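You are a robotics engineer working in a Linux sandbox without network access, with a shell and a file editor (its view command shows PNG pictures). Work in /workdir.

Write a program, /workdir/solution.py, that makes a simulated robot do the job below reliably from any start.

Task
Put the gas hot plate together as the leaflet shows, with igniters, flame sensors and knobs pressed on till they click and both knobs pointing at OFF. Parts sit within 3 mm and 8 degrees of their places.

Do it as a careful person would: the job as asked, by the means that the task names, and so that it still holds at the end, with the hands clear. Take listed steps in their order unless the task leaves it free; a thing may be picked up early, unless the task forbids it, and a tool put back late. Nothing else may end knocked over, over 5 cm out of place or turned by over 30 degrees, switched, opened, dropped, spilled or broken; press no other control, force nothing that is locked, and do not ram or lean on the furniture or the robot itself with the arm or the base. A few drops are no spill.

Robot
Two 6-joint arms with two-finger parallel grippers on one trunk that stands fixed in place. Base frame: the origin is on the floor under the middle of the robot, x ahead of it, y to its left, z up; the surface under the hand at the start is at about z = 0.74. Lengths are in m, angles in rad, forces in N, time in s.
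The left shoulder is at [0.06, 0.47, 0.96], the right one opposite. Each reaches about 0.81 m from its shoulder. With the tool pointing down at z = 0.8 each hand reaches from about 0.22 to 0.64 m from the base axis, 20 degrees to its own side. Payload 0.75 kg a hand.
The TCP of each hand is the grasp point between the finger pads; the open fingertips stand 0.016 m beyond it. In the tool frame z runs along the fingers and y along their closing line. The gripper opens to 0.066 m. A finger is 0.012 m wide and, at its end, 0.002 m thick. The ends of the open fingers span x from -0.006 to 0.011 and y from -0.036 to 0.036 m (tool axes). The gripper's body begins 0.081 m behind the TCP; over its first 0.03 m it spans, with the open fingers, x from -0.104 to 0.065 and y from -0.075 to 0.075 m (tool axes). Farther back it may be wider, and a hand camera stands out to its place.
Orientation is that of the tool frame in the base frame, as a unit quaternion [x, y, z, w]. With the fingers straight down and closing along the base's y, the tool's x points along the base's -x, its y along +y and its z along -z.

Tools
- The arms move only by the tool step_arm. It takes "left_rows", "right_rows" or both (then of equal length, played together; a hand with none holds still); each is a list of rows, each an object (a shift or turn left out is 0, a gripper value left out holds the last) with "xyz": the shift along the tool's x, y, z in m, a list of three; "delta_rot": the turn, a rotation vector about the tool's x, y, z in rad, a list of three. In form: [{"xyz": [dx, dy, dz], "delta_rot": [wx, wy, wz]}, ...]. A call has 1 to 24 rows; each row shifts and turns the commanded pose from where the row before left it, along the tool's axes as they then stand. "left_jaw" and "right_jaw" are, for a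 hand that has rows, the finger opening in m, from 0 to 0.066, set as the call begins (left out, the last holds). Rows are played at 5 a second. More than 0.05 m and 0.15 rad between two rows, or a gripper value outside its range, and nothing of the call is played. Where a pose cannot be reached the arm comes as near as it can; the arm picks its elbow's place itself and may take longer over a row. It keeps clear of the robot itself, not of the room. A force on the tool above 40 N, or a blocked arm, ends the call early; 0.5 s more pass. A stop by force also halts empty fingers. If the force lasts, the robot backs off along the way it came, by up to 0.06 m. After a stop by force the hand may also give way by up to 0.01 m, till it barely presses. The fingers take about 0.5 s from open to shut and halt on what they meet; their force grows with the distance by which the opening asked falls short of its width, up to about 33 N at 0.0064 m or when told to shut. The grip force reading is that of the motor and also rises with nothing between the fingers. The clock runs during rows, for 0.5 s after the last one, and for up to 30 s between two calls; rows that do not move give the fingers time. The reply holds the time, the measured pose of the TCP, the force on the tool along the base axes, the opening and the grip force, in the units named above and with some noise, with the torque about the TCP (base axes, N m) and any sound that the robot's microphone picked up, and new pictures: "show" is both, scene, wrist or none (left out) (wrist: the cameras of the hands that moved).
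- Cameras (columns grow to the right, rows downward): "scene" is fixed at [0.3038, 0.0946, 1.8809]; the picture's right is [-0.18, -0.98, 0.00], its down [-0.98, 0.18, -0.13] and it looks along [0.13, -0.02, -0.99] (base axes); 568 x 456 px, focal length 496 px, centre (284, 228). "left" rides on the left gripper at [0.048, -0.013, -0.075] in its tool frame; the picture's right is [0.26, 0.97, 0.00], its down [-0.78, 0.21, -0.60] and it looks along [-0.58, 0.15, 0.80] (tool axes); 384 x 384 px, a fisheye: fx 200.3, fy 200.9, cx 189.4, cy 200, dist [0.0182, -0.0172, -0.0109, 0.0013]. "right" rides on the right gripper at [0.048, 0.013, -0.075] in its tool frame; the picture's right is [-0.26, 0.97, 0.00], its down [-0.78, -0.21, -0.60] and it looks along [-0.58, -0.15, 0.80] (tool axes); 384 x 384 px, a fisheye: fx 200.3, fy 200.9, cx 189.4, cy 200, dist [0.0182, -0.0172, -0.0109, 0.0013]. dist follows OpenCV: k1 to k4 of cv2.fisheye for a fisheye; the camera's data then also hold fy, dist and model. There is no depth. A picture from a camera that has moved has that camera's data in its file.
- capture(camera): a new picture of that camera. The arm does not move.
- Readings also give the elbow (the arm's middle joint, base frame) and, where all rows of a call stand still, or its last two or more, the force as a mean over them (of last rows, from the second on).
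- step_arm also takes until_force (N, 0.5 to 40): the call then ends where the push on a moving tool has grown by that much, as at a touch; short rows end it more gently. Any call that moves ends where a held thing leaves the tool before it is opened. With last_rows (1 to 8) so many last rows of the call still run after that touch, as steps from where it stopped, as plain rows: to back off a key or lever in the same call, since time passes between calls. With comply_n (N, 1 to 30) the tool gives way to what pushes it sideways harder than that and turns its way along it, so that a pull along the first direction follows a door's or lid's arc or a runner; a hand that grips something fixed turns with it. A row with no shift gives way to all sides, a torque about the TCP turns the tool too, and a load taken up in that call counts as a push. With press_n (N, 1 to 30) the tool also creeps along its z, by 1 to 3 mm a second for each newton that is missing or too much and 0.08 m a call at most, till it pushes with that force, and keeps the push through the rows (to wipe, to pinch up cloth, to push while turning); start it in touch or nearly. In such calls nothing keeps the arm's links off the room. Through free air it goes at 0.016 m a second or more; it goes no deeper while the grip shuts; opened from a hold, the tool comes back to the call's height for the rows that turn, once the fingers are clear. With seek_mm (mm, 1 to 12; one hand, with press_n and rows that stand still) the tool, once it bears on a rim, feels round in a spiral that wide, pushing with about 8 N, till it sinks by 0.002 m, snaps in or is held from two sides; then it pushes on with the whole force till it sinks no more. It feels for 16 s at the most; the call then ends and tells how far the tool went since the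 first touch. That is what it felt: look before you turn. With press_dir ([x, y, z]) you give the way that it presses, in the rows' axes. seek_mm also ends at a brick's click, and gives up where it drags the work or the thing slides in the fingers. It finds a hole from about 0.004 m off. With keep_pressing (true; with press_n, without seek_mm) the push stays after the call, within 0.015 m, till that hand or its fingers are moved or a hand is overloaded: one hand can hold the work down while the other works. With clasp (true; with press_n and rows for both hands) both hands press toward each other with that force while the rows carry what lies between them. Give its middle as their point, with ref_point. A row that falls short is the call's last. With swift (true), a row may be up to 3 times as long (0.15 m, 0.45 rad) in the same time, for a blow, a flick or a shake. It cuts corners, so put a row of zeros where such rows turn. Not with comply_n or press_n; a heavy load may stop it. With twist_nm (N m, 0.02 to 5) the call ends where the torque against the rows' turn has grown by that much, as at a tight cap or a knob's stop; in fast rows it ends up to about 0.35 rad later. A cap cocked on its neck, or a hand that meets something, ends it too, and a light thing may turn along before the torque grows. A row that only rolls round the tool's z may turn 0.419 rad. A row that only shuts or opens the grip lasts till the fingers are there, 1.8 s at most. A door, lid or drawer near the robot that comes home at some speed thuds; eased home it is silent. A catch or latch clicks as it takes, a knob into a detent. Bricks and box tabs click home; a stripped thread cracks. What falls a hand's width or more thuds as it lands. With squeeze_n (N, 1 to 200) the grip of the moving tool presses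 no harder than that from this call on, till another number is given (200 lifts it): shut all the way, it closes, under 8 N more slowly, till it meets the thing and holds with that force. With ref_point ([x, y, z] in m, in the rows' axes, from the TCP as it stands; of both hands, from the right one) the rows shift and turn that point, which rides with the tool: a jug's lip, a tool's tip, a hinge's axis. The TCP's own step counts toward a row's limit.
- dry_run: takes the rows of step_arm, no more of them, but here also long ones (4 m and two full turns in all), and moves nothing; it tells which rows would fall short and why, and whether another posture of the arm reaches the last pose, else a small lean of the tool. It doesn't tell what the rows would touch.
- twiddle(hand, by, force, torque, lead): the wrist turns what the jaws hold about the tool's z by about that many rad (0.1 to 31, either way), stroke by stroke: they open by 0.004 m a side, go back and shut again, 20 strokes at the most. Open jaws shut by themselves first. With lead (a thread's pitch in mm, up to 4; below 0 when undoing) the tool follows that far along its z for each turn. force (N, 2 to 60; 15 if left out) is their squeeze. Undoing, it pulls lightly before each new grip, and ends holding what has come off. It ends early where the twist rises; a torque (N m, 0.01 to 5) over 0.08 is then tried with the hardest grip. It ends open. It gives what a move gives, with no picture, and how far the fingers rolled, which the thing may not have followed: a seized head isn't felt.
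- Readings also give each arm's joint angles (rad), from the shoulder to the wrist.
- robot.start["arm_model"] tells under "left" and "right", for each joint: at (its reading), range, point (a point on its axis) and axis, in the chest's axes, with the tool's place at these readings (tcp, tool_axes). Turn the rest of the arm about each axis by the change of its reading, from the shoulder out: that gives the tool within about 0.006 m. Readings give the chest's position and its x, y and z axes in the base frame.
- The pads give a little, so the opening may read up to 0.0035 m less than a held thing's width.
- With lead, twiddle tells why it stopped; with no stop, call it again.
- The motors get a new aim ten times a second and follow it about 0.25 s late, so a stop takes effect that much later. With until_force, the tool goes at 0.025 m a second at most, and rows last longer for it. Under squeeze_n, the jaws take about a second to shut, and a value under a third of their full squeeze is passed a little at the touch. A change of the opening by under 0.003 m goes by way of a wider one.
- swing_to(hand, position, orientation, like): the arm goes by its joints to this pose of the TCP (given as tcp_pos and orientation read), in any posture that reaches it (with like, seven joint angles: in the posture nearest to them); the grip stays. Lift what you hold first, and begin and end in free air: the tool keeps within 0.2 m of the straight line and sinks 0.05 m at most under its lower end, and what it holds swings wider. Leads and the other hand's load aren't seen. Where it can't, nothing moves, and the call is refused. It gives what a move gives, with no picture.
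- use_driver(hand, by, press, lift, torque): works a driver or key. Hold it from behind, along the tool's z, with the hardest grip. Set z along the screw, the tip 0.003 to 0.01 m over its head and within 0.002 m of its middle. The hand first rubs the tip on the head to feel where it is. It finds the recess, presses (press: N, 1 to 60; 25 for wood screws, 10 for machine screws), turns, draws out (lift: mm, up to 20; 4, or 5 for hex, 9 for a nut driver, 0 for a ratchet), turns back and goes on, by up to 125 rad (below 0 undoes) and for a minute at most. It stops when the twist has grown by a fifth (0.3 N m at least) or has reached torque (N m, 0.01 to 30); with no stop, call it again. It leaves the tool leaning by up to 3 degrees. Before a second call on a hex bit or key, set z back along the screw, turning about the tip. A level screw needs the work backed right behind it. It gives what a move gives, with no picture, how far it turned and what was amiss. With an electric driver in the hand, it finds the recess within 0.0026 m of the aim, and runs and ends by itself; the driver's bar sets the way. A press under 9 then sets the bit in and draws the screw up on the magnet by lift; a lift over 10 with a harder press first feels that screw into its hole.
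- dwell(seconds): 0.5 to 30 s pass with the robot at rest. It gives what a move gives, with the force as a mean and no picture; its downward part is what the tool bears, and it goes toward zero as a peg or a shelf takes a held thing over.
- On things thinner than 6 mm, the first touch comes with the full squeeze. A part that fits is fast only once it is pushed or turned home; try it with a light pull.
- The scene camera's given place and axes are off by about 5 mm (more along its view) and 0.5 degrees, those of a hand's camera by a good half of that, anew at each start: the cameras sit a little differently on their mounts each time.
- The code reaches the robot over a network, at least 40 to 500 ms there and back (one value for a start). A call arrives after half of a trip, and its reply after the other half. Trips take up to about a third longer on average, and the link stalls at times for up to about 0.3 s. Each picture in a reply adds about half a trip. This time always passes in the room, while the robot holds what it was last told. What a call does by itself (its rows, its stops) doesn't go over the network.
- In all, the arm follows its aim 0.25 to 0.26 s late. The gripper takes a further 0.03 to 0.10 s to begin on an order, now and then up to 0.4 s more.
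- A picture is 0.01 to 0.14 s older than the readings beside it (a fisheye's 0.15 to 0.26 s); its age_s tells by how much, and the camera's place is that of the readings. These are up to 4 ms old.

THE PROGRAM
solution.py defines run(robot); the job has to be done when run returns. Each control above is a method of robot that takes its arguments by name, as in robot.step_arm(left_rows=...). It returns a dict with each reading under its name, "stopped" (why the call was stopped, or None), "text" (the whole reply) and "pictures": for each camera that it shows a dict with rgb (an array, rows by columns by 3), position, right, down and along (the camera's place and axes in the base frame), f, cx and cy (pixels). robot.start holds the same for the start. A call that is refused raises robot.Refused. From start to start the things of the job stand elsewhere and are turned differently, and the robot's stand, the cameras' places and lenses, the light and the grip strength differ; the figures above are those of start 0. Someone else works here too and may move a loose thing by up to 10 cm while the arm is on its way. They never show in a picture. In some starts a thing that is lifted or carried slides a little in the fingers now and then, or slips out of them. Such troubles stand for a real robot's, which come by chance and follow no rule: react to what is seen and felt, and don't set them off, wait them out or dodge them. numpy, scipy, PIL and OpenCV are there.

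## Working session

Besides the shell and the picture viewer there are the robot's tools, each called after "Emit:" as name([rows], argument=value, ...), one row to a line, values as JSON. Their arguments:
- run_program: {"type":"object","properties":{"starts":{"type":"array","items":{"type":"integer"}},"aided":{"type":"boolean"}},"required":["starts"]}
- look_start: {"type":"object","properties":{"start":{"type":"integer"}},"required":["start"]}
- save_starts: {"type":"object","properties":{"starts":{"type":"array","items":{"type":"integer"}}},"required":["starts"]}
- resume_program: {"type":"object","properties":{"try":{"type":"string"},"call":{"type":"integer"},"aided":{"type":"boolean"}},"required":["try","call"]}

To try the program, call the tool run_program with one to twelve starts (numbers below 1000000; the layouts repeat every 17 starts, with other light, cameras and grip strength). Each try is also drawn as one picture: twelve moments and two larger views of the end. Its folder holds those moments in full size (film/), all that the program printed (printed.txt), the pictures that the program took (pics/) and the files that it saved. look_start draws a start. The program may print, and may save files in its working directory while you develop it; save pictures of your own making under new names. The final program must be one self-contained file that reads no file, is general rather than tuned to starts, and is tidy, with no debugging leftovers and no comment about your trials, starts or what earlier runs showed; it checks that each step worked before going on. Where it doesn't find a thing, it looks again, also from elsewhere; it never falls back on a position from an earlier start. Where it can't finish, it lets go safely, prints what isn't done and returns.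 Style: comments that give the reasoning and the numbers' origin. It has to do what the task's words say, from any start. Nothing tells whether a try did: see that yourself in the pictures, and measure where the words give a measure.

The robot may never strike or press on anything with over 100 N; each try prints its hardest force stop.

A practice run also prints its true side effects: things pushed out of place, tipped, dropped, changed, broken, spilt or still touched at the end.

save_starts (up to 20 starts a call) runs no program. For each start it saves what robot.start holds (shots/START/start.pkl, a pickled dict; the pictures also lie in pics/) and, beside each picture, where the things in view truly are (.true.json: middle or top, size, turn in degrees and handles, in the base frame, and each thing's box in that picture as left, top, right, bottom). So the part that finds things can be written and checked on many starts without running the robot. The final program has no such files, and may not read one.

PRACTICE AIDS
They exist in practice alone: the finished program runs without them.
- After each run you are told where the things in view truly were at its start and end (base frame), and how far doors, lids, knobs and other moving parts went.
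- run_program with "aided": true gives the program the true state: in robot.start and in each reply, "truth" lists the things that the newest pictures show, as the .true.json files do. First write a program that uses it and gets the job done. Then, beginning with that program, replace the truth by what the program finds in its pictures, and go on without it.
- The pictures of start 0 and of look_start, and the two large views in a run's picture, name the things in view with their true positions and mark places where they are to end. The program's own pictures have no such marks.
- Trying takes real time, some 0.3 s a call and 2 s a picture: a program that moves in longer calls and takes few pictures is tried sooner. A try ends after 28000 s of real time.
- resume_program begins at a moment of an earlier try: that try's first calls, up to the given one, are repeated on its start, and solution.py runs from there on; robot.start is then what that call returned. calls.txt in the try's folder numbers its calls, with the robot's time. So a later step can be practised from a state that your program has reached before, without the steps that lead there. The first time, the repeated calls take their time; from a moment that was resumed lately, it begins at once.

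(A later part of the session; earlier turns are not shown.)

View /workdir/tmp/a.png

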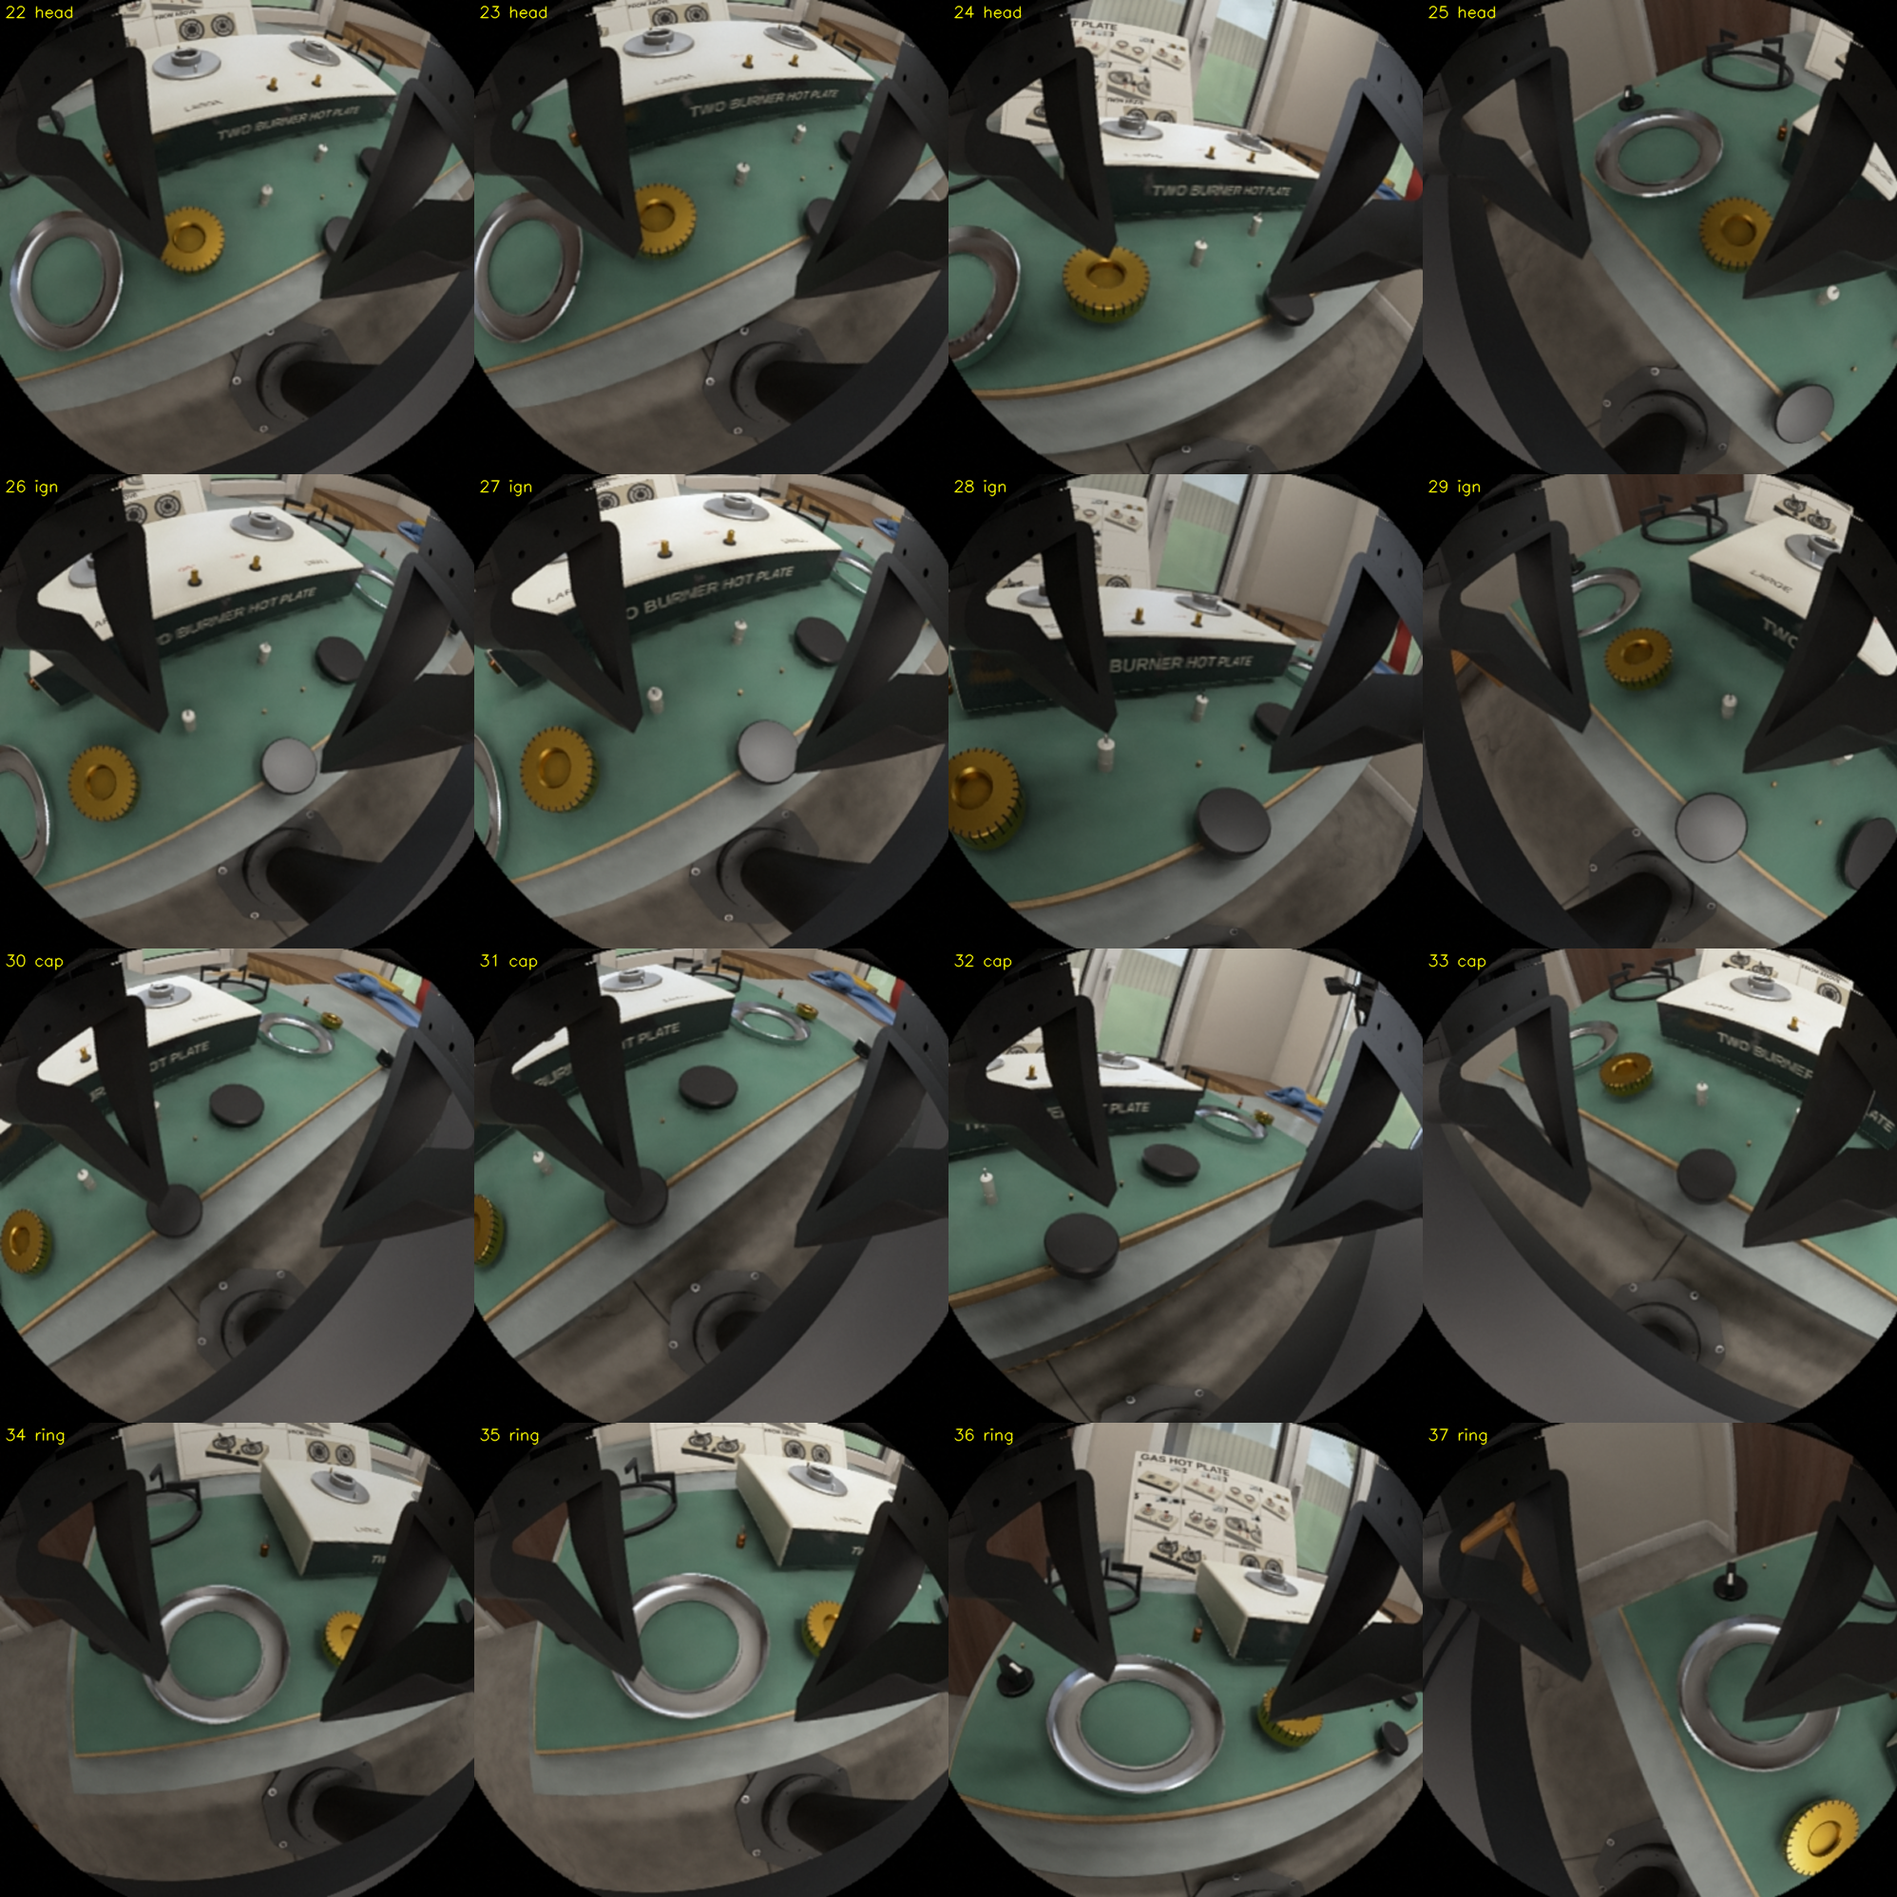

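View /workdir/tmp/b.png

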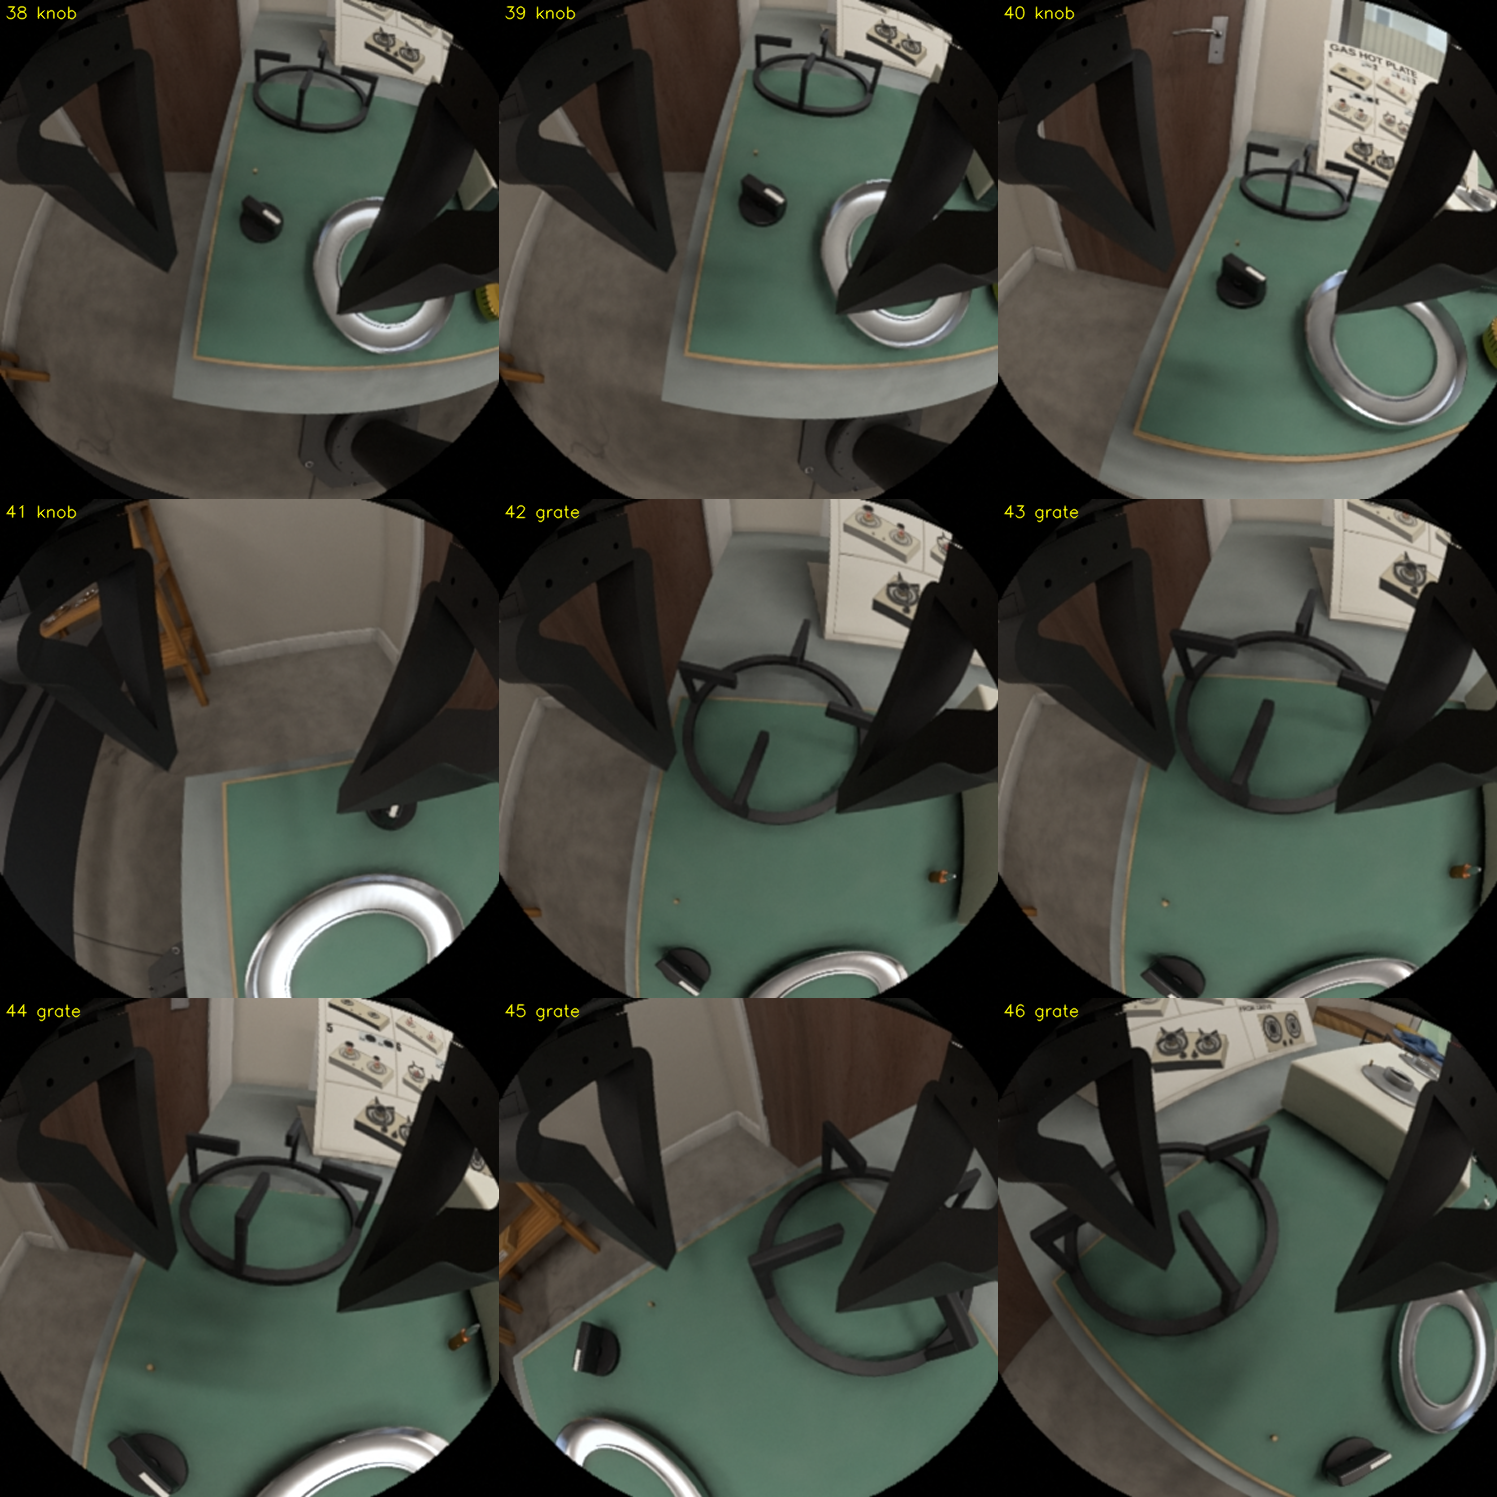

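```bash
cd /workdir && python3 - <<'EOF'
import pickle,numpy as np
np.set_printoptions(precision=4, suppress=True, linewidth=160)
for s in (0,7):
    st=pickle.load(open(f'shots/{s}/start.pkl','rb'))
    print({k:v for k,v in st.items() if k not in('pictures','arm_model','text')})
    for h in ('left','right'):
        m=st['arm_model'][h]
        for k,v in m.items(): print(h,k,v)
for s in range(17):
    st=pickle.load(open(f'shots/{s}/start.pkl','rb'))
    print(s,st['chest position'],st['chest axes'][0],st['left_tcp_pos'],st['right_tcp_pos'],np.array(st['pictures']['scene']['position']))
EOF
cat dev/e2.py | head -50; cat dev/plot.py
```

```text
{'stopped': None, 'clock': 0.0, 'left_tcp_pos': [0.2958, 0.1941, 1.1129], 'left_orientation': [0.0, 1.0, 0.004, -0.004], 'left_wrist_force': [-0.9, -0.1, 0.2], 'left_ft_torque': [-0.01, 0.03, -0.02], 'left_gripper_width': 0.066, 'left_grip_force': 0.1, 'left_joint angles': [0.862, 0.037, 0.0, 1.351, 0.002, 1.766, 0.86], 'left_elbow': [0.106, 0.4171, 1.258], 'right_tcp_pos': [0.2825, -0.0652, 1.0576], 'right_orientation': [-0.002, 1.0, -0.006, -0.004], 'right_wrist_force': [0.4, -0.4, -0.6], 'right_ft_torque': [0.02, 0.0, -0.01], 'right_gripper_width': 0.066, 'right_grip_force': 0.1, 'right_joint angles': [1.068, 0.384, 0.0, 1.049, 0.0, 1.724, 1.065], 'right_elbow': [0.1409, -0.323, 1.2159], 'chest position': [-0.0, 0.0, 0.96], 'chest axes': [[1.0, 0.0004, 0.0], [-0.0004, 1.0, 0.0], [0.0, 0.0, 1.0]]}
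left at [0.86237, 0.03613, 0.0, 1.35054, 0.00244, 1.76645, 0.86115]
left range [[-3.05433, 3.05433], [-1.81514, 1.22173], [0.0, 0.0], [0.03491, 3.10669], [-3.05433, 3.05433], [-1.8326, 2.19911], [-3.05433, 3.05433]]
left point [[0.06, 0.47, -0.0481], [0.06, 0.47, 0.0], [0.06, 0.47, 0.0], [0.1058, 0.4166, 0.2977], [0.2337, 0.2673, 0.3343], [0.2977, 0.1927, 0.3526], [0.2967, 0.1934, 0.2479]]
left axis [[0.0, 0.0, -1.0], [0.7593, 0.6507, 0.0], [0.0, 0.0, 0.0], [0.7593, 0.6507, 0.0], [-0.6397, 0.7465, -0.1832], [0.7596, 0.6504, -0.0024], [0.0093, -0.0071, 0.9999]]
left slides [False, False, False, False, False, False, False]
left tcp [0.2959, 0.1941, 0.1529]
left tool_axes [[-1.0, 0.0007, 0.0085], [0.0007, 1.0, 0.0071], [-0.0085, 0.0071, -0.9999]]
right at [1.06849, 0.38415, 0.0, 1.04824, 0.00017, 1.72404, 1.065]
right range [[-3.05433, 3.05433], [-1.81514, 1.22173], [0.0, 0.0], [0.03491, 3.10669], [-3.05433, 3.05433], [-1.8326, 2.19911], [-3.05433, 3.05433]]
right point [[0.06, -0.47, -0.048], [0.06, -0.47, 0.0], [0.06, -0.47, 0.0], [0.1407, -0.3231, 0.2558], [0.2361, -0.1495, 0.2834], [0.2838, -0.0627, 0.2973], [0.283, -0.064, 0.1925]]
right axis [[0.0, 0.0, 1.0], [-0.8764, 0.4815, 0.0], [0.0, 0.0, 0.0], [-0.8764, 0.4815, 0.0], [0.4769, 0.868, 0.1381], [-0.8765, 0.4815, 0.0002], [-0.0072, -0.0127, -0.9999]]
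right slides [False, False, False, False, False, False, False]
right tcp [0.2824, -0.0652, 0.0975]
right tool_axes [[-1.0, -0.0026, 0.0065], [-0.0027, 0.9999, -0.0127], [-0.0064, -0.0127, -0.9999]]
{'stopped': None, 'clock': 0.0, 'left_tcp_pos': [0.4228, 0.337, 1.0369], 'left_orientation': [0.001, 1.0, 0.003, -0.006], 'left_wrist_force': [0.8, 0.5, -0.1], 'left_ft_torque': [-0.01, 0.0, -0.01], 'left_gripper_width': 0.0661, 'left_grip_force': 0.0, 'left_joint angles': [0.351, 0.101, 0.0, 1.524, 0.0, 1.531, 0.349], 'left_elbow': [0.1442, 0.4389, 1.252], 'right_tcp_pos': [0.3496, -0.057, 1.0342], 'right_orientation': [-0.001, 1.0, -0.006, -0.004], 'right_wrist_force': [-0.6, 0.7, 0.7], 'right_ft_torque': [-0.01, -0.01, 0.03], 'right_gripper_width': 0.0661, 'right_grip_force': 0.0, 'right_joint angles': [0.96, 0.571, 0.0, 0.82, 0.0, 1.765, 0.956], 'right_elbow': [0.182, -0.296, 1.18], 'chest position': [0.0002, 0.0001, 0.9599], 'chest axes': [[1.0, 0.0, 0.0], [0.0, 1.0, 0.0], [0.0, 0.0, 1.0]]}
left at [0.35151, 0.10088, 0.0, 1.52332, -0.00052, 1.53083, 0.34941]
left range [[-3.05433, 3.05433], [-1.81514, 1.22173], [0.0, 0.0], [0.03491, 3.10669], [-3.05433, 3.05433], [-1.8326, 2.19911], [-3.05433, 3.05433]]
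left point [[0.06, 0.47, -0.048], [0.06, 0.47, 0.0], [0.06, 0.47, 0.0], [0.144, 0.4392, 0.2925], [0.3315, 0.3704, 0.2818], [0.4252, 0.336, 0.2765], [0.4239, 0.3366, 0.1717]]
left axis [[0.0, 0.0, -1.0], [0.3443, 0.9389, 0.0], [0.0, 0.0, 0.0], [0.3443, 0.9389, 0.0], [-0.9375, 0.3438, 0.0534], [0.3443, 0.9388, 0.0006], [0.0124, -0.0052, 0.9999]]
left slides [False, False, False, False, False, False, False]
left tcp [0.4228, 0.3371, 0.0767]
left tool_axes [[-0.9999, 0.0013, 0.0117], [0.0014, 1.0, 0.0052], [-0.0116, 0.0052, -0.9999]]
right at [0.95923, 0.57037, 0.0, 0.8203, 0.00017, 1.7654, 0.95731]
right range [[-3.05433, 3.05433], [-1.81514, 1.22173], [0.0, 0.0], [0.03491, 3.10669], [-3.05433, 3.05433], [-1.8326, 2.19911], [-3.05433, 3.05433]]
right point [[0.06, -0.47, -0.0481], [0.06, -0.47, 0.0], [0.06, -0.47, 0.0], [0.1818, -0.2963, 0.2203], [0.2948, -0.1352, 0.2562], [0.3513, -0.0547, 0.2741], [0.3504, -0.0559, 0.1693]]
right axis [[0.0, 0.0, 1.0], [-0.8187, 0.5742, 0.0], [0.0, 0.0, 0.0], [-0.8187, 0.5742, 0.0], [0.5649, 0.8055, 0.1791], [-0.8188, 0.5741, 0.0002], [-0.0085, -0.0118, -0.9999]]
right slides [False, False, False, False, False, False, False]
right tcp [0.3496, -0.057, 0.0743]
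right tool_axes [[-1.0, -0.0011, 0.0077], [-0.0012, 0.9999, -0.0118], [-0.0077, -0.0118, -0.9999]]
0 [-0.0, 0.0, 0.96] [1.0, 0.0004, 0.0] [0.2958, 0.1941, 1.1129] [0.2825, -0.0652, 1.0576] [0.3038 0.0946 1.8809]
1 [0.0003, 0.0001, 0.96] [1.0, 0.0004, 0.0] [0.3122, 0.1688, 1.0906] [0.3407, -0.0955, 1.0337] [0.1357 0.3113 2.1449]
2 [-0.0, -0.0, 0.96] [1.0, 0.0, 0.0] [0.373, 0.19, 1.0235] [0.3364, -0.1098, 1.0426] [ 0.0104 -0.0476  1.8448]
3 [-0.0, -0.0001, 0.96] [1.0, 0.0, 0.0] [0.3568, 0.3276, 1.0172] [0.2863, -0.0439, 1.05] [0.0543 0.0846 2.2584]
4 [-0.0001, 0.0001, 0.9599] [1.0, 0.0004, 0.0] [0.2982, 0.192, 1.1062] [0.2759, -0.0896, 1.057] [0.0741 0.2239 2.2363]
5 [-0.0, 0.0, 0.9599] [1.0, 0.0, 0.0] [0.3256, 0.2635, 1.1179] [0.3544, -0.0028, 0.9893] [0.1803 0.3407 2.2043]
6 [0.0, 0.0, 0.9601] [1.0, 0.0, 0.0] [0.3429, 0.2926, 1.0459] [0.3505, -0.0464, 0.9921] [0.147  0.0208 1.8311]
7 [0.0002, 0.0001, 0.9599] [1.0, 0.0, 0.0] [0.4228, 0.337, 1.0369] [0.3496, -0.057, 1.0342] [-0.3192  0.7941  1.7187]
8 [-0.0001, -0.0001, 0.96] [1.0, 0.0, 0.0] [0.3891, 0.411, 1.111] [0.3539, -0.0158, 1.0158] [-0.2137 -0.7574  1.7016]
9 [0.0001, 0.0002, 0.9598] [1.0, 0.0, 0.0] [0.3131, 0.1655, 1.0597] [0.3416, -0.0916, 0.9923] [ 0.3356 -0.1408  1.9022]
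10 [0.0001, 0.0002, 0.9599] [1.0, 0.0, 0.0] [0.3297, 0.2575, 1.1041] [0.2856, -0.051, 1.0726] [ 0.2793 -0.3657  1.8753]
11 [0.0001, 0.0001, 0.96] [1.0, 0.0, 0.0] [0.3382, 0.2467, 1.0877] [0.3384, -0.1039, 0.9926] [ 0.108  -0.3155  2.2113]
12 [0.0, -0.0002, 0.9601] [1.0, 0.0, 0.0] [0.3627, 0.3809, 1.0942] [0.29, 0.0047, 1.0398] [0.1918 0.1423 1.8584]
13 [0.0001, -0.0001, 0.9601] [1.0, 0.0, 0.0] [0.2983, 0.1914, 1.0983] [0.3521, -0.0369, 0.9912] [-0.0677  0.7766  1.8213]
14 [0.0, 0.0, 0.96] [1.0, 0.0004, 0.0] [0.4152, 0.322, 1.0511] [0.3514, -0.0384, 0.9925] [0.2444 0.1339 1.8983]
15 [0.0001, -0.0001, 0.96] [1.0, 0.0, 0.0] [0.3832, 0.2655, 1.0544] [0.3524, -0.0337, 0.9911] [ 0.1463 -0.0626  1.8845]
16 [0.0, 0.0001, 0.96] [1.0, 0.0004, 0.0] [0.4203, 0.2875, 1.0178] [0.3308, -0.1273, 1.033] [ 0.1417 -0.1162  1.8208]
def run(robot):
    b=B(robot)
    b.view('right',[0.30,-0.45,1.0],show='none')
    L='left'
    b.view(L,[0.5,0.2,1.0],show='both',tag='high')
    b.view(L,[0.62,0.2,1.0],tilt=50,tag='leaf')
    for y,z,ro in ((0.15,1.0,0),(0.16,0.99,10),(0.17,1.0,-10)):
        b.view(L,[0.77,y,z],tilt=60,roll=ro,tag='leaf')
    b.view(L,[0.58,0.12,0.95],tilt=30,show='none')
    for p,hd,ti in (([0.53,0.105,0.92],None,0),([0.53,0.105,0.88],None,0),([0.53,0.105,0.855],None,10),([0.55,0.09,0.86],None,30),([0.53,0.105,0.86],0,10),([0.53,0.105,0.86],-70,10),([0.53,0.105,0.86],30,0),([0.53,0.105,0.86],-100,0),([0.49,0.105,0.85],0,0),([0.56,0.105,0.85],0,20)):
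        b.view(L,p,hd,ti,tag='burner')
    for p,hd,ti in (([0.45,0.03,0.89],None,0),([0.445,0.04,0.85],0,0),([0.445,0.04,0.85],-50,0),([0.445,0.04,0.85],-100,0),([0.445,0.04,0.85],40,0),([0.46,0.01,0.86],0,20)):
        b.view(L,p,hd,ti,tag='spindle')
    b.view(L,[0.35,0.17,0.88],show='none')
    for name,p in (('head',[0.34,0.17,0.80]),('ign',[0.355,0.091,0.80]),('cap',[0.286,0.045,0.79]),('ring',[0.36,0.29,0.81]),('knob',[0.397,0.395,0.80])):
        p=np.array(p)
        b.view(L,p+[0,0,0.03],tag=name)
        b.view(L,p,tag=name)
        hd=b.radial(L,p)
        b.view(L,p+[0.015*np.cos(hd*D),0.015*np.sin(hd*D),0.005],tilt=32,tag=name)
        b.view(L,p+[0,0,0.01],head=hd+80,tag=name)
        b.view(L,p+[0,0,0.05],show='none')
    b.view(L,[0.5,0.35,0.9],show='none')
    for p,hd,ti in (([0.586,0.347,0.87],None,0),([0.586,0.347,0.84],None,0),([0.55,0.347,0.84],None,20),([0.586,0.347,0.84],40,0),([0.586,0.347,0.84],-70,0)):
        b.view(L,p,hd,ti,tag='grate')
    b.view(L,[0.3,0.45,1.0],show='none')
    R='right'
    b.view(R,[0.45,-0.2,0.95],show='both')
    for p,hd,ti in (([0.53,-0.085,0.9],None,0),([0.53,-0.085,0.855],None,10),([0.53,-0.085,0.86],0,10),([0.53,-0.085,0.86],80,10),([0.445,-0.02,0.85],0,0)):
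        b.view(R,p,hd,ti,tag='burner')
    b.view(R,[0.45,-0.3,0.9],show='none')
    for name,p in (('sensor',[0.496,-0.404,0.80]),('head',[0.41,-0.367,0.80]),('knob',[0.289,-0.383,0.80])):
        p=np.array(p)
        b.view(R,p+[0,0,0.03],tag=name)
        b.view(R,p,tag=name)
        hd=b.radial(R,p)
        b.view(R,p+[0.015*np.cos(hd*D),0.015*np.sin(hd*D),0.005],tilt=32,tag=name)
        b.view(R,p+[0,0,0.01],head=hd+80,tag=name)
        b.view(R,p+[0,0,0.05],show='none')
    b.save()
import cv2,numpy as np
COL=[(0,0,220),(0,150,0),(220,0,0),(0,140,220),(180,0,180),(150,150,0),(0,0,0)]
def plot(series,w=560,h=280,title='',dots=True,lines=True):
    im=np.full((h,w,3),255,np.uint8)
    X=np.concatenate([s[0] for s in series]);Y=np.concatenate([s[1] for s in series])
    x0,x1,y0,y1=X.min(),X.max()+1e-9,Y.min(),Y.max()+1e-9
    f=lambda x,y:(int(45+(x-x0)/(x1-x0)*(w-55)),int(h-20-(y-y0)/(y1-y0)*(h-40)))
    for v in np.linspace(y0,y1,5):
        cv2.line(im,f(x0,v),f(x1,v),(225,225,225));cv2.putText(im,f'{v:.3g}',(0,f(x0,v)[1]),0,0.38,(0,0,0),1,cv2.LINE_AA)
    for v in np.linspace(x0,x1,5): cv2.putText(im,f'{v:.3g}',(f(v,y0)[0]-12,h-5),0,0.38,(0,0,0),1,cv2.LINE_AA)
    for k,(x,y) in enumerate(series):
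        p=[f(a,b) for a,b in zip(x,y)]
        if lines:
            for a,b in zip(p,p[1:]): cv2.line(im,a,b,COL[k%7],1,cv2.LINE_AA)
        if dots:
            for a in p: cv2.circle(im,a,2,COL[k%7],-1)
    cv2.putText(im,title,(50,14),0,0.45,(0,0,0),1,cv2.LINE_AA)
    return im
```

```bash
cd /workdir && mkdir -p src && cat > src/a_geom.py <<'EOF'
"""Assembles the two-burner gas hot plate as its leaflet shows."""
import itertools

import cv2
import numpy as np
from scipy.spatial.transform import Rotation

MM = 1e-3
DEG = np.pi / 180
X, Y, Z = np.eye(3)
EYE = np.eye(4)


# ---------------------------------------------------------------- geometry
# Poses are 4 x 4 matrices in metres. Shapes are written down in millimetres.

def unit(v):
    return v / np.maximum(np.linalg.norm(v, axis=-1, keepdims=True), 1e-12)


def norm(v):
    return float(np.linalg.norm(v))


def rot(v):
    """Rotation matrix of a rotation vector."""
    return cv2.Rodrigues(np.asarray(v, float))[0]


def rvec(R):
    return Rotation.from_matrix(R[:3, :3]).as_rotvec()


def frame(R=EYE[:3, :3], p=(0, 0, 0)):
    T = np.eye(4)
    T[:3, :3], T[:3, 3] = R, p
    return T


def shift(p):
    return frame(p=p)


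def turn(v):
    return frame(rot(v))


def inv(T):
    return frame(T[:3, :3].T, -T[:3, :3].T @ T[:3, 3])


def at(T, points):
    return np.asarray(points) @ T[:3, :3].T + T[:3, 3]


def pos(T):
    return T[:3, 3]


def about(x, centre):
    """The motion that turns by x[3:] about a centre and shifts by x[:3]."""
    R = rot(x[3:])
    return frame(R, centre + x[:3] - R @ centre)


def between(A, B):
    """Shift and turn (base axes) that take pose A to pose B."""
    return np.r_[pos(B) - pos(A), rvec(B[:3, :3] @ A[:3, :3].T)]


def moved(T, x):
    return about(x, pos(T)) @ T


def wrap(a, period=2 * np.pi):
    return (a + period / 2) % period - period / 2


def yaw_of(T):
    return np.arctan2(T[1, 0], T[0, 0])


def lean_of(T):
    return np.arccos(np.clip(T[2, 2], -1, 1))


def spread(mm, degrees):
    """Covariance of a pose with these standard deviations."""
    return np.diag(np.r_[np.broadcast_to(mm, 3) * MM, np.broadcast_to(degrees, 3) * DEG] ** 2)


def pointing(heading, tilt=0.0):
    """Fingers down, leaning their tips forward by tilt; the camera trails behind them."""
    return rot(Z * heading) @ rot(Y * (np.pi - tilt))
EOF
cat > dev/k2.py <<'EOF'
import pickle
np.set_printoptions(precision=2, suppress=True, linewidth=170)
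JOINTS=[0,1,3,4,5,6]
class Chain:
    def __init__(s,start,side):
        m=start['arm_model'][side];P=np.array(m['point'])[JOINTS]
        s.sign=np.array([-1,1,1,-1,1,-1]) if side=='left' else np.ones(6)
        s.base=P[1]+[0,0,round(start['chest position'][2],3)]
        s.l1,s.l2,s.l3=0.30585,0.3,0.1997;s.bend=0.19595
        s.lim=np.array(m['range'])[JOINTS]
    def fk(s,a):
        H=rot(Z*a[0]);R=H@rot(Y*(a[1]+a[2]))@rot(Z*a[3])@rot(Y*a[4])@rot(Z*a[5])
        u,f=a[1]+s.bend,a[1]+a[2]
        return frame(R,s.base+H@[s.l1*np.sin(u)+s.l2*np.sin(f),0,s.l1*np.cos(u)+s.l2*np.cos(f)]+s.l3*R[:,2])
    def ik(s,T,near=np.zeros(6)):
        w=pos(T)-s.l3*T[:3,2]-s.base;d=norm(w);c=(d*d-s.l1**2-s.l2**2)/(2*s.l1*s.l2)
        if c>1: return None
        e=np.arccos(c);a0=np.arctan2(w[1],w[0]);u=np.arctan2(np.hypot(w[0],w[1]),w[2])-np.arctan2(s.l2*np.sin(e),s.l1+s.l2*np.cos(e))
        W=(rot(Z*a0)@rot(Y*(u+e))).T@T[:3,:3]
        a3,a4,a5=np.arctan2(W[1,2],W[0,2]),np.arccos(np.clip(W[2,2],-1,1)),np.arctan2(W[2,1],-W[2,0])
        if abs(wrap(a3-near[3]))>np.pi/2: a3,a4,a5=a3+np.pi,-a4,a5+np.pi
        return np.array([a0,u-s.bend,e+s.bend,near[3]+wrap(a3-near[3]),a4,near[5]+wrap(a5-near[5])])
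class H:
    def __init__(s,robot,side,log):
        s.r=robot;s.side=side;s.c=Chain(robot.start,side);s.last=robot.start;s.log=log;s.cmd=s.pose()
    def pose(s): return frame(Rotation.from_quat(s.last[s.side+'_orientation']).as_matrix(),s.last[s.side+'_tcp_pos'])
    def q(s): return np.array(s.last[s.side+'_joint angles'])[JOINTS]*s.c.sign
    def a(s): return s.c.ik(s.pose(),s.q())
    def rows(s,poses,step=0.045):
        rows=[]
        for T in poses:
            x=between(s.cmd,T);n=max(1,int(np.ceil(max(norm(x[:3])/step,norm(x[3:])/0.14))));A=s.cmd
            for i in range(1,n+1):
                B=moved(A,x*i/n);d=inv(s.cmd)@B;rows.append({'xyz':pos(d).tolist(),'delta_rot':rvec(d).tolist()});s.cmd=B
        return rows
    def play(s,poses,tag='',step=0.045,show='none',**kw):
        rows=s.rows(poses,step)
        if 'jaw' in kw: kw[s.side+'_jaw']=kw.pop('jaw')
        while rows:
            part,rows=rows[:24],rows[24:]
            s.last=s.r.step_arm(**{s.side+'_rows':part},show='none' if rows else show,**kw)
            if s.last['stopped']: break
        s.log.append((tag,s.side,s.cmd,dict(s.last)))
        if 'now the measured' in s.last['text']: s.cmd=s.pose()
        return s.last
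    def swing(s,T,tag=''):
        a=s.c.ik(T,s.q())*s.c.sign
        s.last=s.r.swing_to(hand=s.side,position=pos(T).tolist(),orientation=Rotation.from_matrix(T[:3,:3]).as_quat().tolist(),like=np.insert(a,2,0).tolist());s.cmd=T
        s.log.append((tag,s.side,s.cmd,dict(s.last)))
    def dwell(s,t=0.5,tag=''):
        s.last=s.r.dwell(seconds=t);s.log.append((tag,s.side,s.cmd,dict(s.last)))
    def cap(s,tag=''):
        r=s.r.capture(camera=s.side);s.log.append((tag,s.side,s.cmd,dict(r)));return r
    def radial(s,p): return np.arctan2(*(np.array(p)-s.c.base)[1::-1])
    def extra(s): return [l for l in s.last['text'].split('\n') if not l.startswith(('clock','left_','right_','chest','left joints','right joints'))]
    def say(s,tag):
        print(tag,'t',s.last['clock'],'err',between(s.cmd,s.pose())[:3]*1e3,'dq',(s.a()-s.c.ik(s.cmd,s.q()))*1e3,s.last['stopped'] or '')
EOF
cat > dev/e5.py <<'EOF'
def run(robot):
    log=[];L=H(robot,'left',log);R=H(robot,'right',log)
    print(L.a()-L.q(),R.a()-R.q())
    R.swing(frame(pointing(0.0),[0.3,-0.45,1.0]));R.say('R');print(R.extra())
    for p,ti in (([0.53,0.105,0.88],15),([0.6,0.105,0.88],35)):
        T=frame(pointing(L.radial(p),ti*DEG),p);a=L.c.ik(T);print('a',a)
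        L.swing(shift(Z*0.05)@T);L.say('swing')
        off=np.array([0.012,-0.07,0.03,0.03,0.03,0.03])
        for mode in ('fast','slow','swing','relax'):
            for i in range(7):
                up=L.c.fk(a+off)
                if mode=='fast': L.play([up,up,L.c.fk(a+off/2),T],mode)
                if mode=='slow': L.play([up,up]+[L.c.fk(a+off*k) for k in (.7,.45,.3,.15,.07,0)],mode)
                if mode=='relax':
                    L.play([up,up]+[L.c.fk(a+off*k) for k in (.7,.45,.3,.15,.07,0)]+[T,T,L.c.fk(a+off*[.2,.25,.2,.15,.15,.15])],mode);c=L.cmd;L.cmd=T
                if mode=='swing':
                    L.play([up,up]);L.swing(T,mode)
                e0=pos(L.pose());L.dwell(0.5,mode+'d');L.say(mode+str((pos(L.pose())-e0)*1e3))
                if mode=='relax': L.cmd=c
    pickle.dump(log,open('log.pkl','wb'))
EOF
cat src/a_geom.py dev/k2.py dev/e5.py > solution.py
```

```text
(no output)
```

Emit:
run_program(starts=[4])

```text
start 4: the program ran to its end; ended at 205 s after 129 calls; force stops 0; side effects: none; picture: runs/007_start4/film.png
truly, at the start (base frame, m): chrome drip ring middle [0.36, 0.29, 0.759], turned -90.0 degrees; large burner head middle [0.34, 0.17, 0.764], turned -90.0 degrees; large burner cap middle [0.34, -0.068, 0.759], turned -90.0 degrees; iron grate middle [0.586, 0.347, 0.779], turned -150.0 degrees; chrome drip ring middle [0.411, -0.258, 0.759], turned 179.0 degrees; small burner head middle [0.41, -0.367, 0.764], turned -4.0 degrees; small burner cap middle [0.286, 0.045, 0.759], turned -46.0 degrees; iron grate middle [0.61, -0.296, 0.779], turned 163.0 degrees; white igniter middle [0.355, 0.091, 0.766], turned 162.0 degrees; burner knob middle [0.397, 0.395, 0.763], turned 144.0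 degrees; white igniter middle [0.38, 0.003, 0.766], turned 73.0 degrees; copper flame sensor middle [0.496, -0.404, 0.766], turned 29.0 degrees; burner knob middle [0.289, -0.383, 0.763], turned -105.0 degrees; hot plate case middle [0.505, 0.01, 0.791], turned -90.0 degrees; hot plate job board middle [0.45, 0.01, 0.748], turned -90.0 degrees
truly, at the end (base frame, m): chrome drip ring middle [0.36, 0.29, 0.759], turned -90.0 degrees; large burner head middle [0.34, 0.17, 0.764], turned -90.0 degrees; large burner cap middle [0.34, -0.068, 0.759], turned -90.0 degrees; iron grate middle [0.586, 0.347, 0.779], turned -150.0 degrees; chrome drip ring middle [0.411, -0.258, 0.759], turned 179.0 degrees; small burner head middle [0.41, -0.367, 0.764], turned -4.0 degrees; small burner cap middle [0.286, 0.045, 0.759], turned -46.0 degrees; iron grate middle [0.61, -0.296, 0.779], turned 163.0 degrees; burner knob middle [0.397, 0.395, 0.763], turned 144.0 degrees; white igniter middle [0.38, 0.003, 0.766], turned 73.0 degrees; copper flame sensor middle [0.496, -0.404, 0.766], turned 29.0 degrees; burner knob middle [0.289, -0.383, 0.763], turned -105.0 degrees; hot plate case middle [0.505, 0.01, 0.791], turned -90.0 degrees; hot plate leaflet middle [0.808, 0.094, 0.873], turned -88.0 degrees; hot plate job board middle [0.45, 0.01, 0.748], turned -90.0 degrees
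[ 0.1 -0.8 -0.4] t 110.5 err [ -3.6   3.3 -11. ] dq [ 0.19  8.43 12.34  4.89  5.55 -3.85] 
fast[ 0.2 -0.4  0. ] t 113.4 err [-4.2  5.  -9.3] dq [ 1.36 -1.11 25.73  7.54 -1.78 -1.72] 
fast[ 0.7 -0.9 -0.5] t 116.2 err [-2.5  5.  -9.8] dq [ 3.54  6.8  11.14  3.67  8.55  2.86] 
fast[ 0.2 -0.4 -0.2] t 119.0 err [-3.5  4.9 -8.2] dq [ 1.13  3.48 10.43 11.07 16.1  -4.58] 
fast[ 0.3 -0.4 -0.1] t 121.9 err [-3.4  3.4 -9.2] dq [-0.34  6.11 10.69  9.25  8.76 -0.4 ] 
fast[ 0.2 -0.4 -0.2] t 124.7 err [-1.8  4.  -9.7] dq [ 2.93 11.19  2.43  3.31 13.03  4.48] 
slow[-0.2 -0.2 -1.3] t 128.3 err [-2.5  4.3 -9. ] dq [ 2.53  5.32 12.62  4.33  4.66  6.05] 
slow[ 0.2 -0.6  0.2] t 131.9 err [-2.3  2.7 -8.5] dq [ 0.8   6.23 11.14  3.56  0.12  0.79] 
slow[ 0.2 -0.3 -0.2] t 135.6 err [-3.3  3.8 -9.6] dq [ 2.01  5.08 14.81 -0.02  3.65  3.56] 
slow[ 0.  -0.3  0. ] t 139.2 err [-3.1  3.8 -8.4] dq [ 1.06  4.8  10.63  5.9   9.4   1.04] 
slow[ 0.1 -0.3 -0.2] t 142.8 err [-3.5  3.8 -8.4] dq [ 0.5   1.5  18.43  7.1   0.85  2.33] 
slow[ 0.4 -0.5  0.3] t 146.5 err [-2.8  3.9 -9.3] dq [ 1.18  4.62 15.78  7.4   0.21  0.82] 
slow[ 0.3 -0.4  0.2] t 150.1 err [-3.8  3.7 -8. ] dq [-0.17  0.15 19.63  8.64  0.84 -1.28] 
swing[-0.1 -1.2 -0.1] t 153.6 err [ -3.3   4.  -10.3] dq [ 2.26  7.77 10.5   0.04  9.66  5.77] 
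swing[ 0.9 -1.3 -0.1] t 157.1 err [-2.7  3.3 -9.5] dq [ 2.61  6.58 12.71 -3.86  1.48  9.11] 
swing[ 0.6 -1.2  0.1] t 160.6 err [-2.8  3.7 -9.9] dq [ 0.81  7.78 10.42  7.96  6.31 -4.47] 
swing[ 0.3 -0.5 -0.2] t 164.0 err [ -2.9   4.1 -10. ] dq [ 0.64  7.   12.02 11.11  6.05 -6.55] 
swing[ 0.  -0.8 -0.4] t 167.5 err [ -3.3   3.6 -10. ] dq [ 2.18  5.68 15.37 -2.27  1.76  3.1 ] 
swing[-0.4 -0.8 -0.8] t 171.0 err [-2.6  3.2 -8.7] dq [ 1.26  4.45 15.21  3.14 -2.17  1.49] 
swing[ 0.  -0.5 -0.4] t 174.5 err [ -3.8   4.1 -10. ] dq [ 2.31  5.46 13.87 -1.82  8.43  4.34] 
relax[-0.1  0.  -0.1] t 178.7 err [ -3.    4.1 -10.8] dq [ 2.72  8.34 11.83 -0.38  6.1   8.48] 
relax[0.2 0.2 0.1] t 182.9 err [-3.6  3.8 -8.8] dq [ 1.64  4.44 12.15  0.6   9.67  6.8 ] 
relax[-0.1  0.2 -0.1] t 187.2 err [ -3.4   3.2 -10.7] dq [ 1.13  8.69 10.93  0.15  6.29  1.96] 
relax[0.  0.1 0.5] t 191.4 err [-3.7  4.8 -9.6] dq [ 2.81  4.02 14.95  0.71  9.33  3.31] 
relax[0.1 0.1 0. ] t 195.7 err [-2.8  3.8 -8.1] dq [ 2.53  4.73 10.19 -0.49  8.61  4.37] 
relax[0.4 0.  0.3] t 200.1 err [-3.   3.6 -7.9] dq [ 2.22  4.35 10.15 -1.11  9.21  6.43] 
relax[0.  0.2 0.1] t 204.4 err [-2.9  3.6 -8.5] dq [ 2.39  4.34 13.13 -1.56  4.02  9.48]
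```

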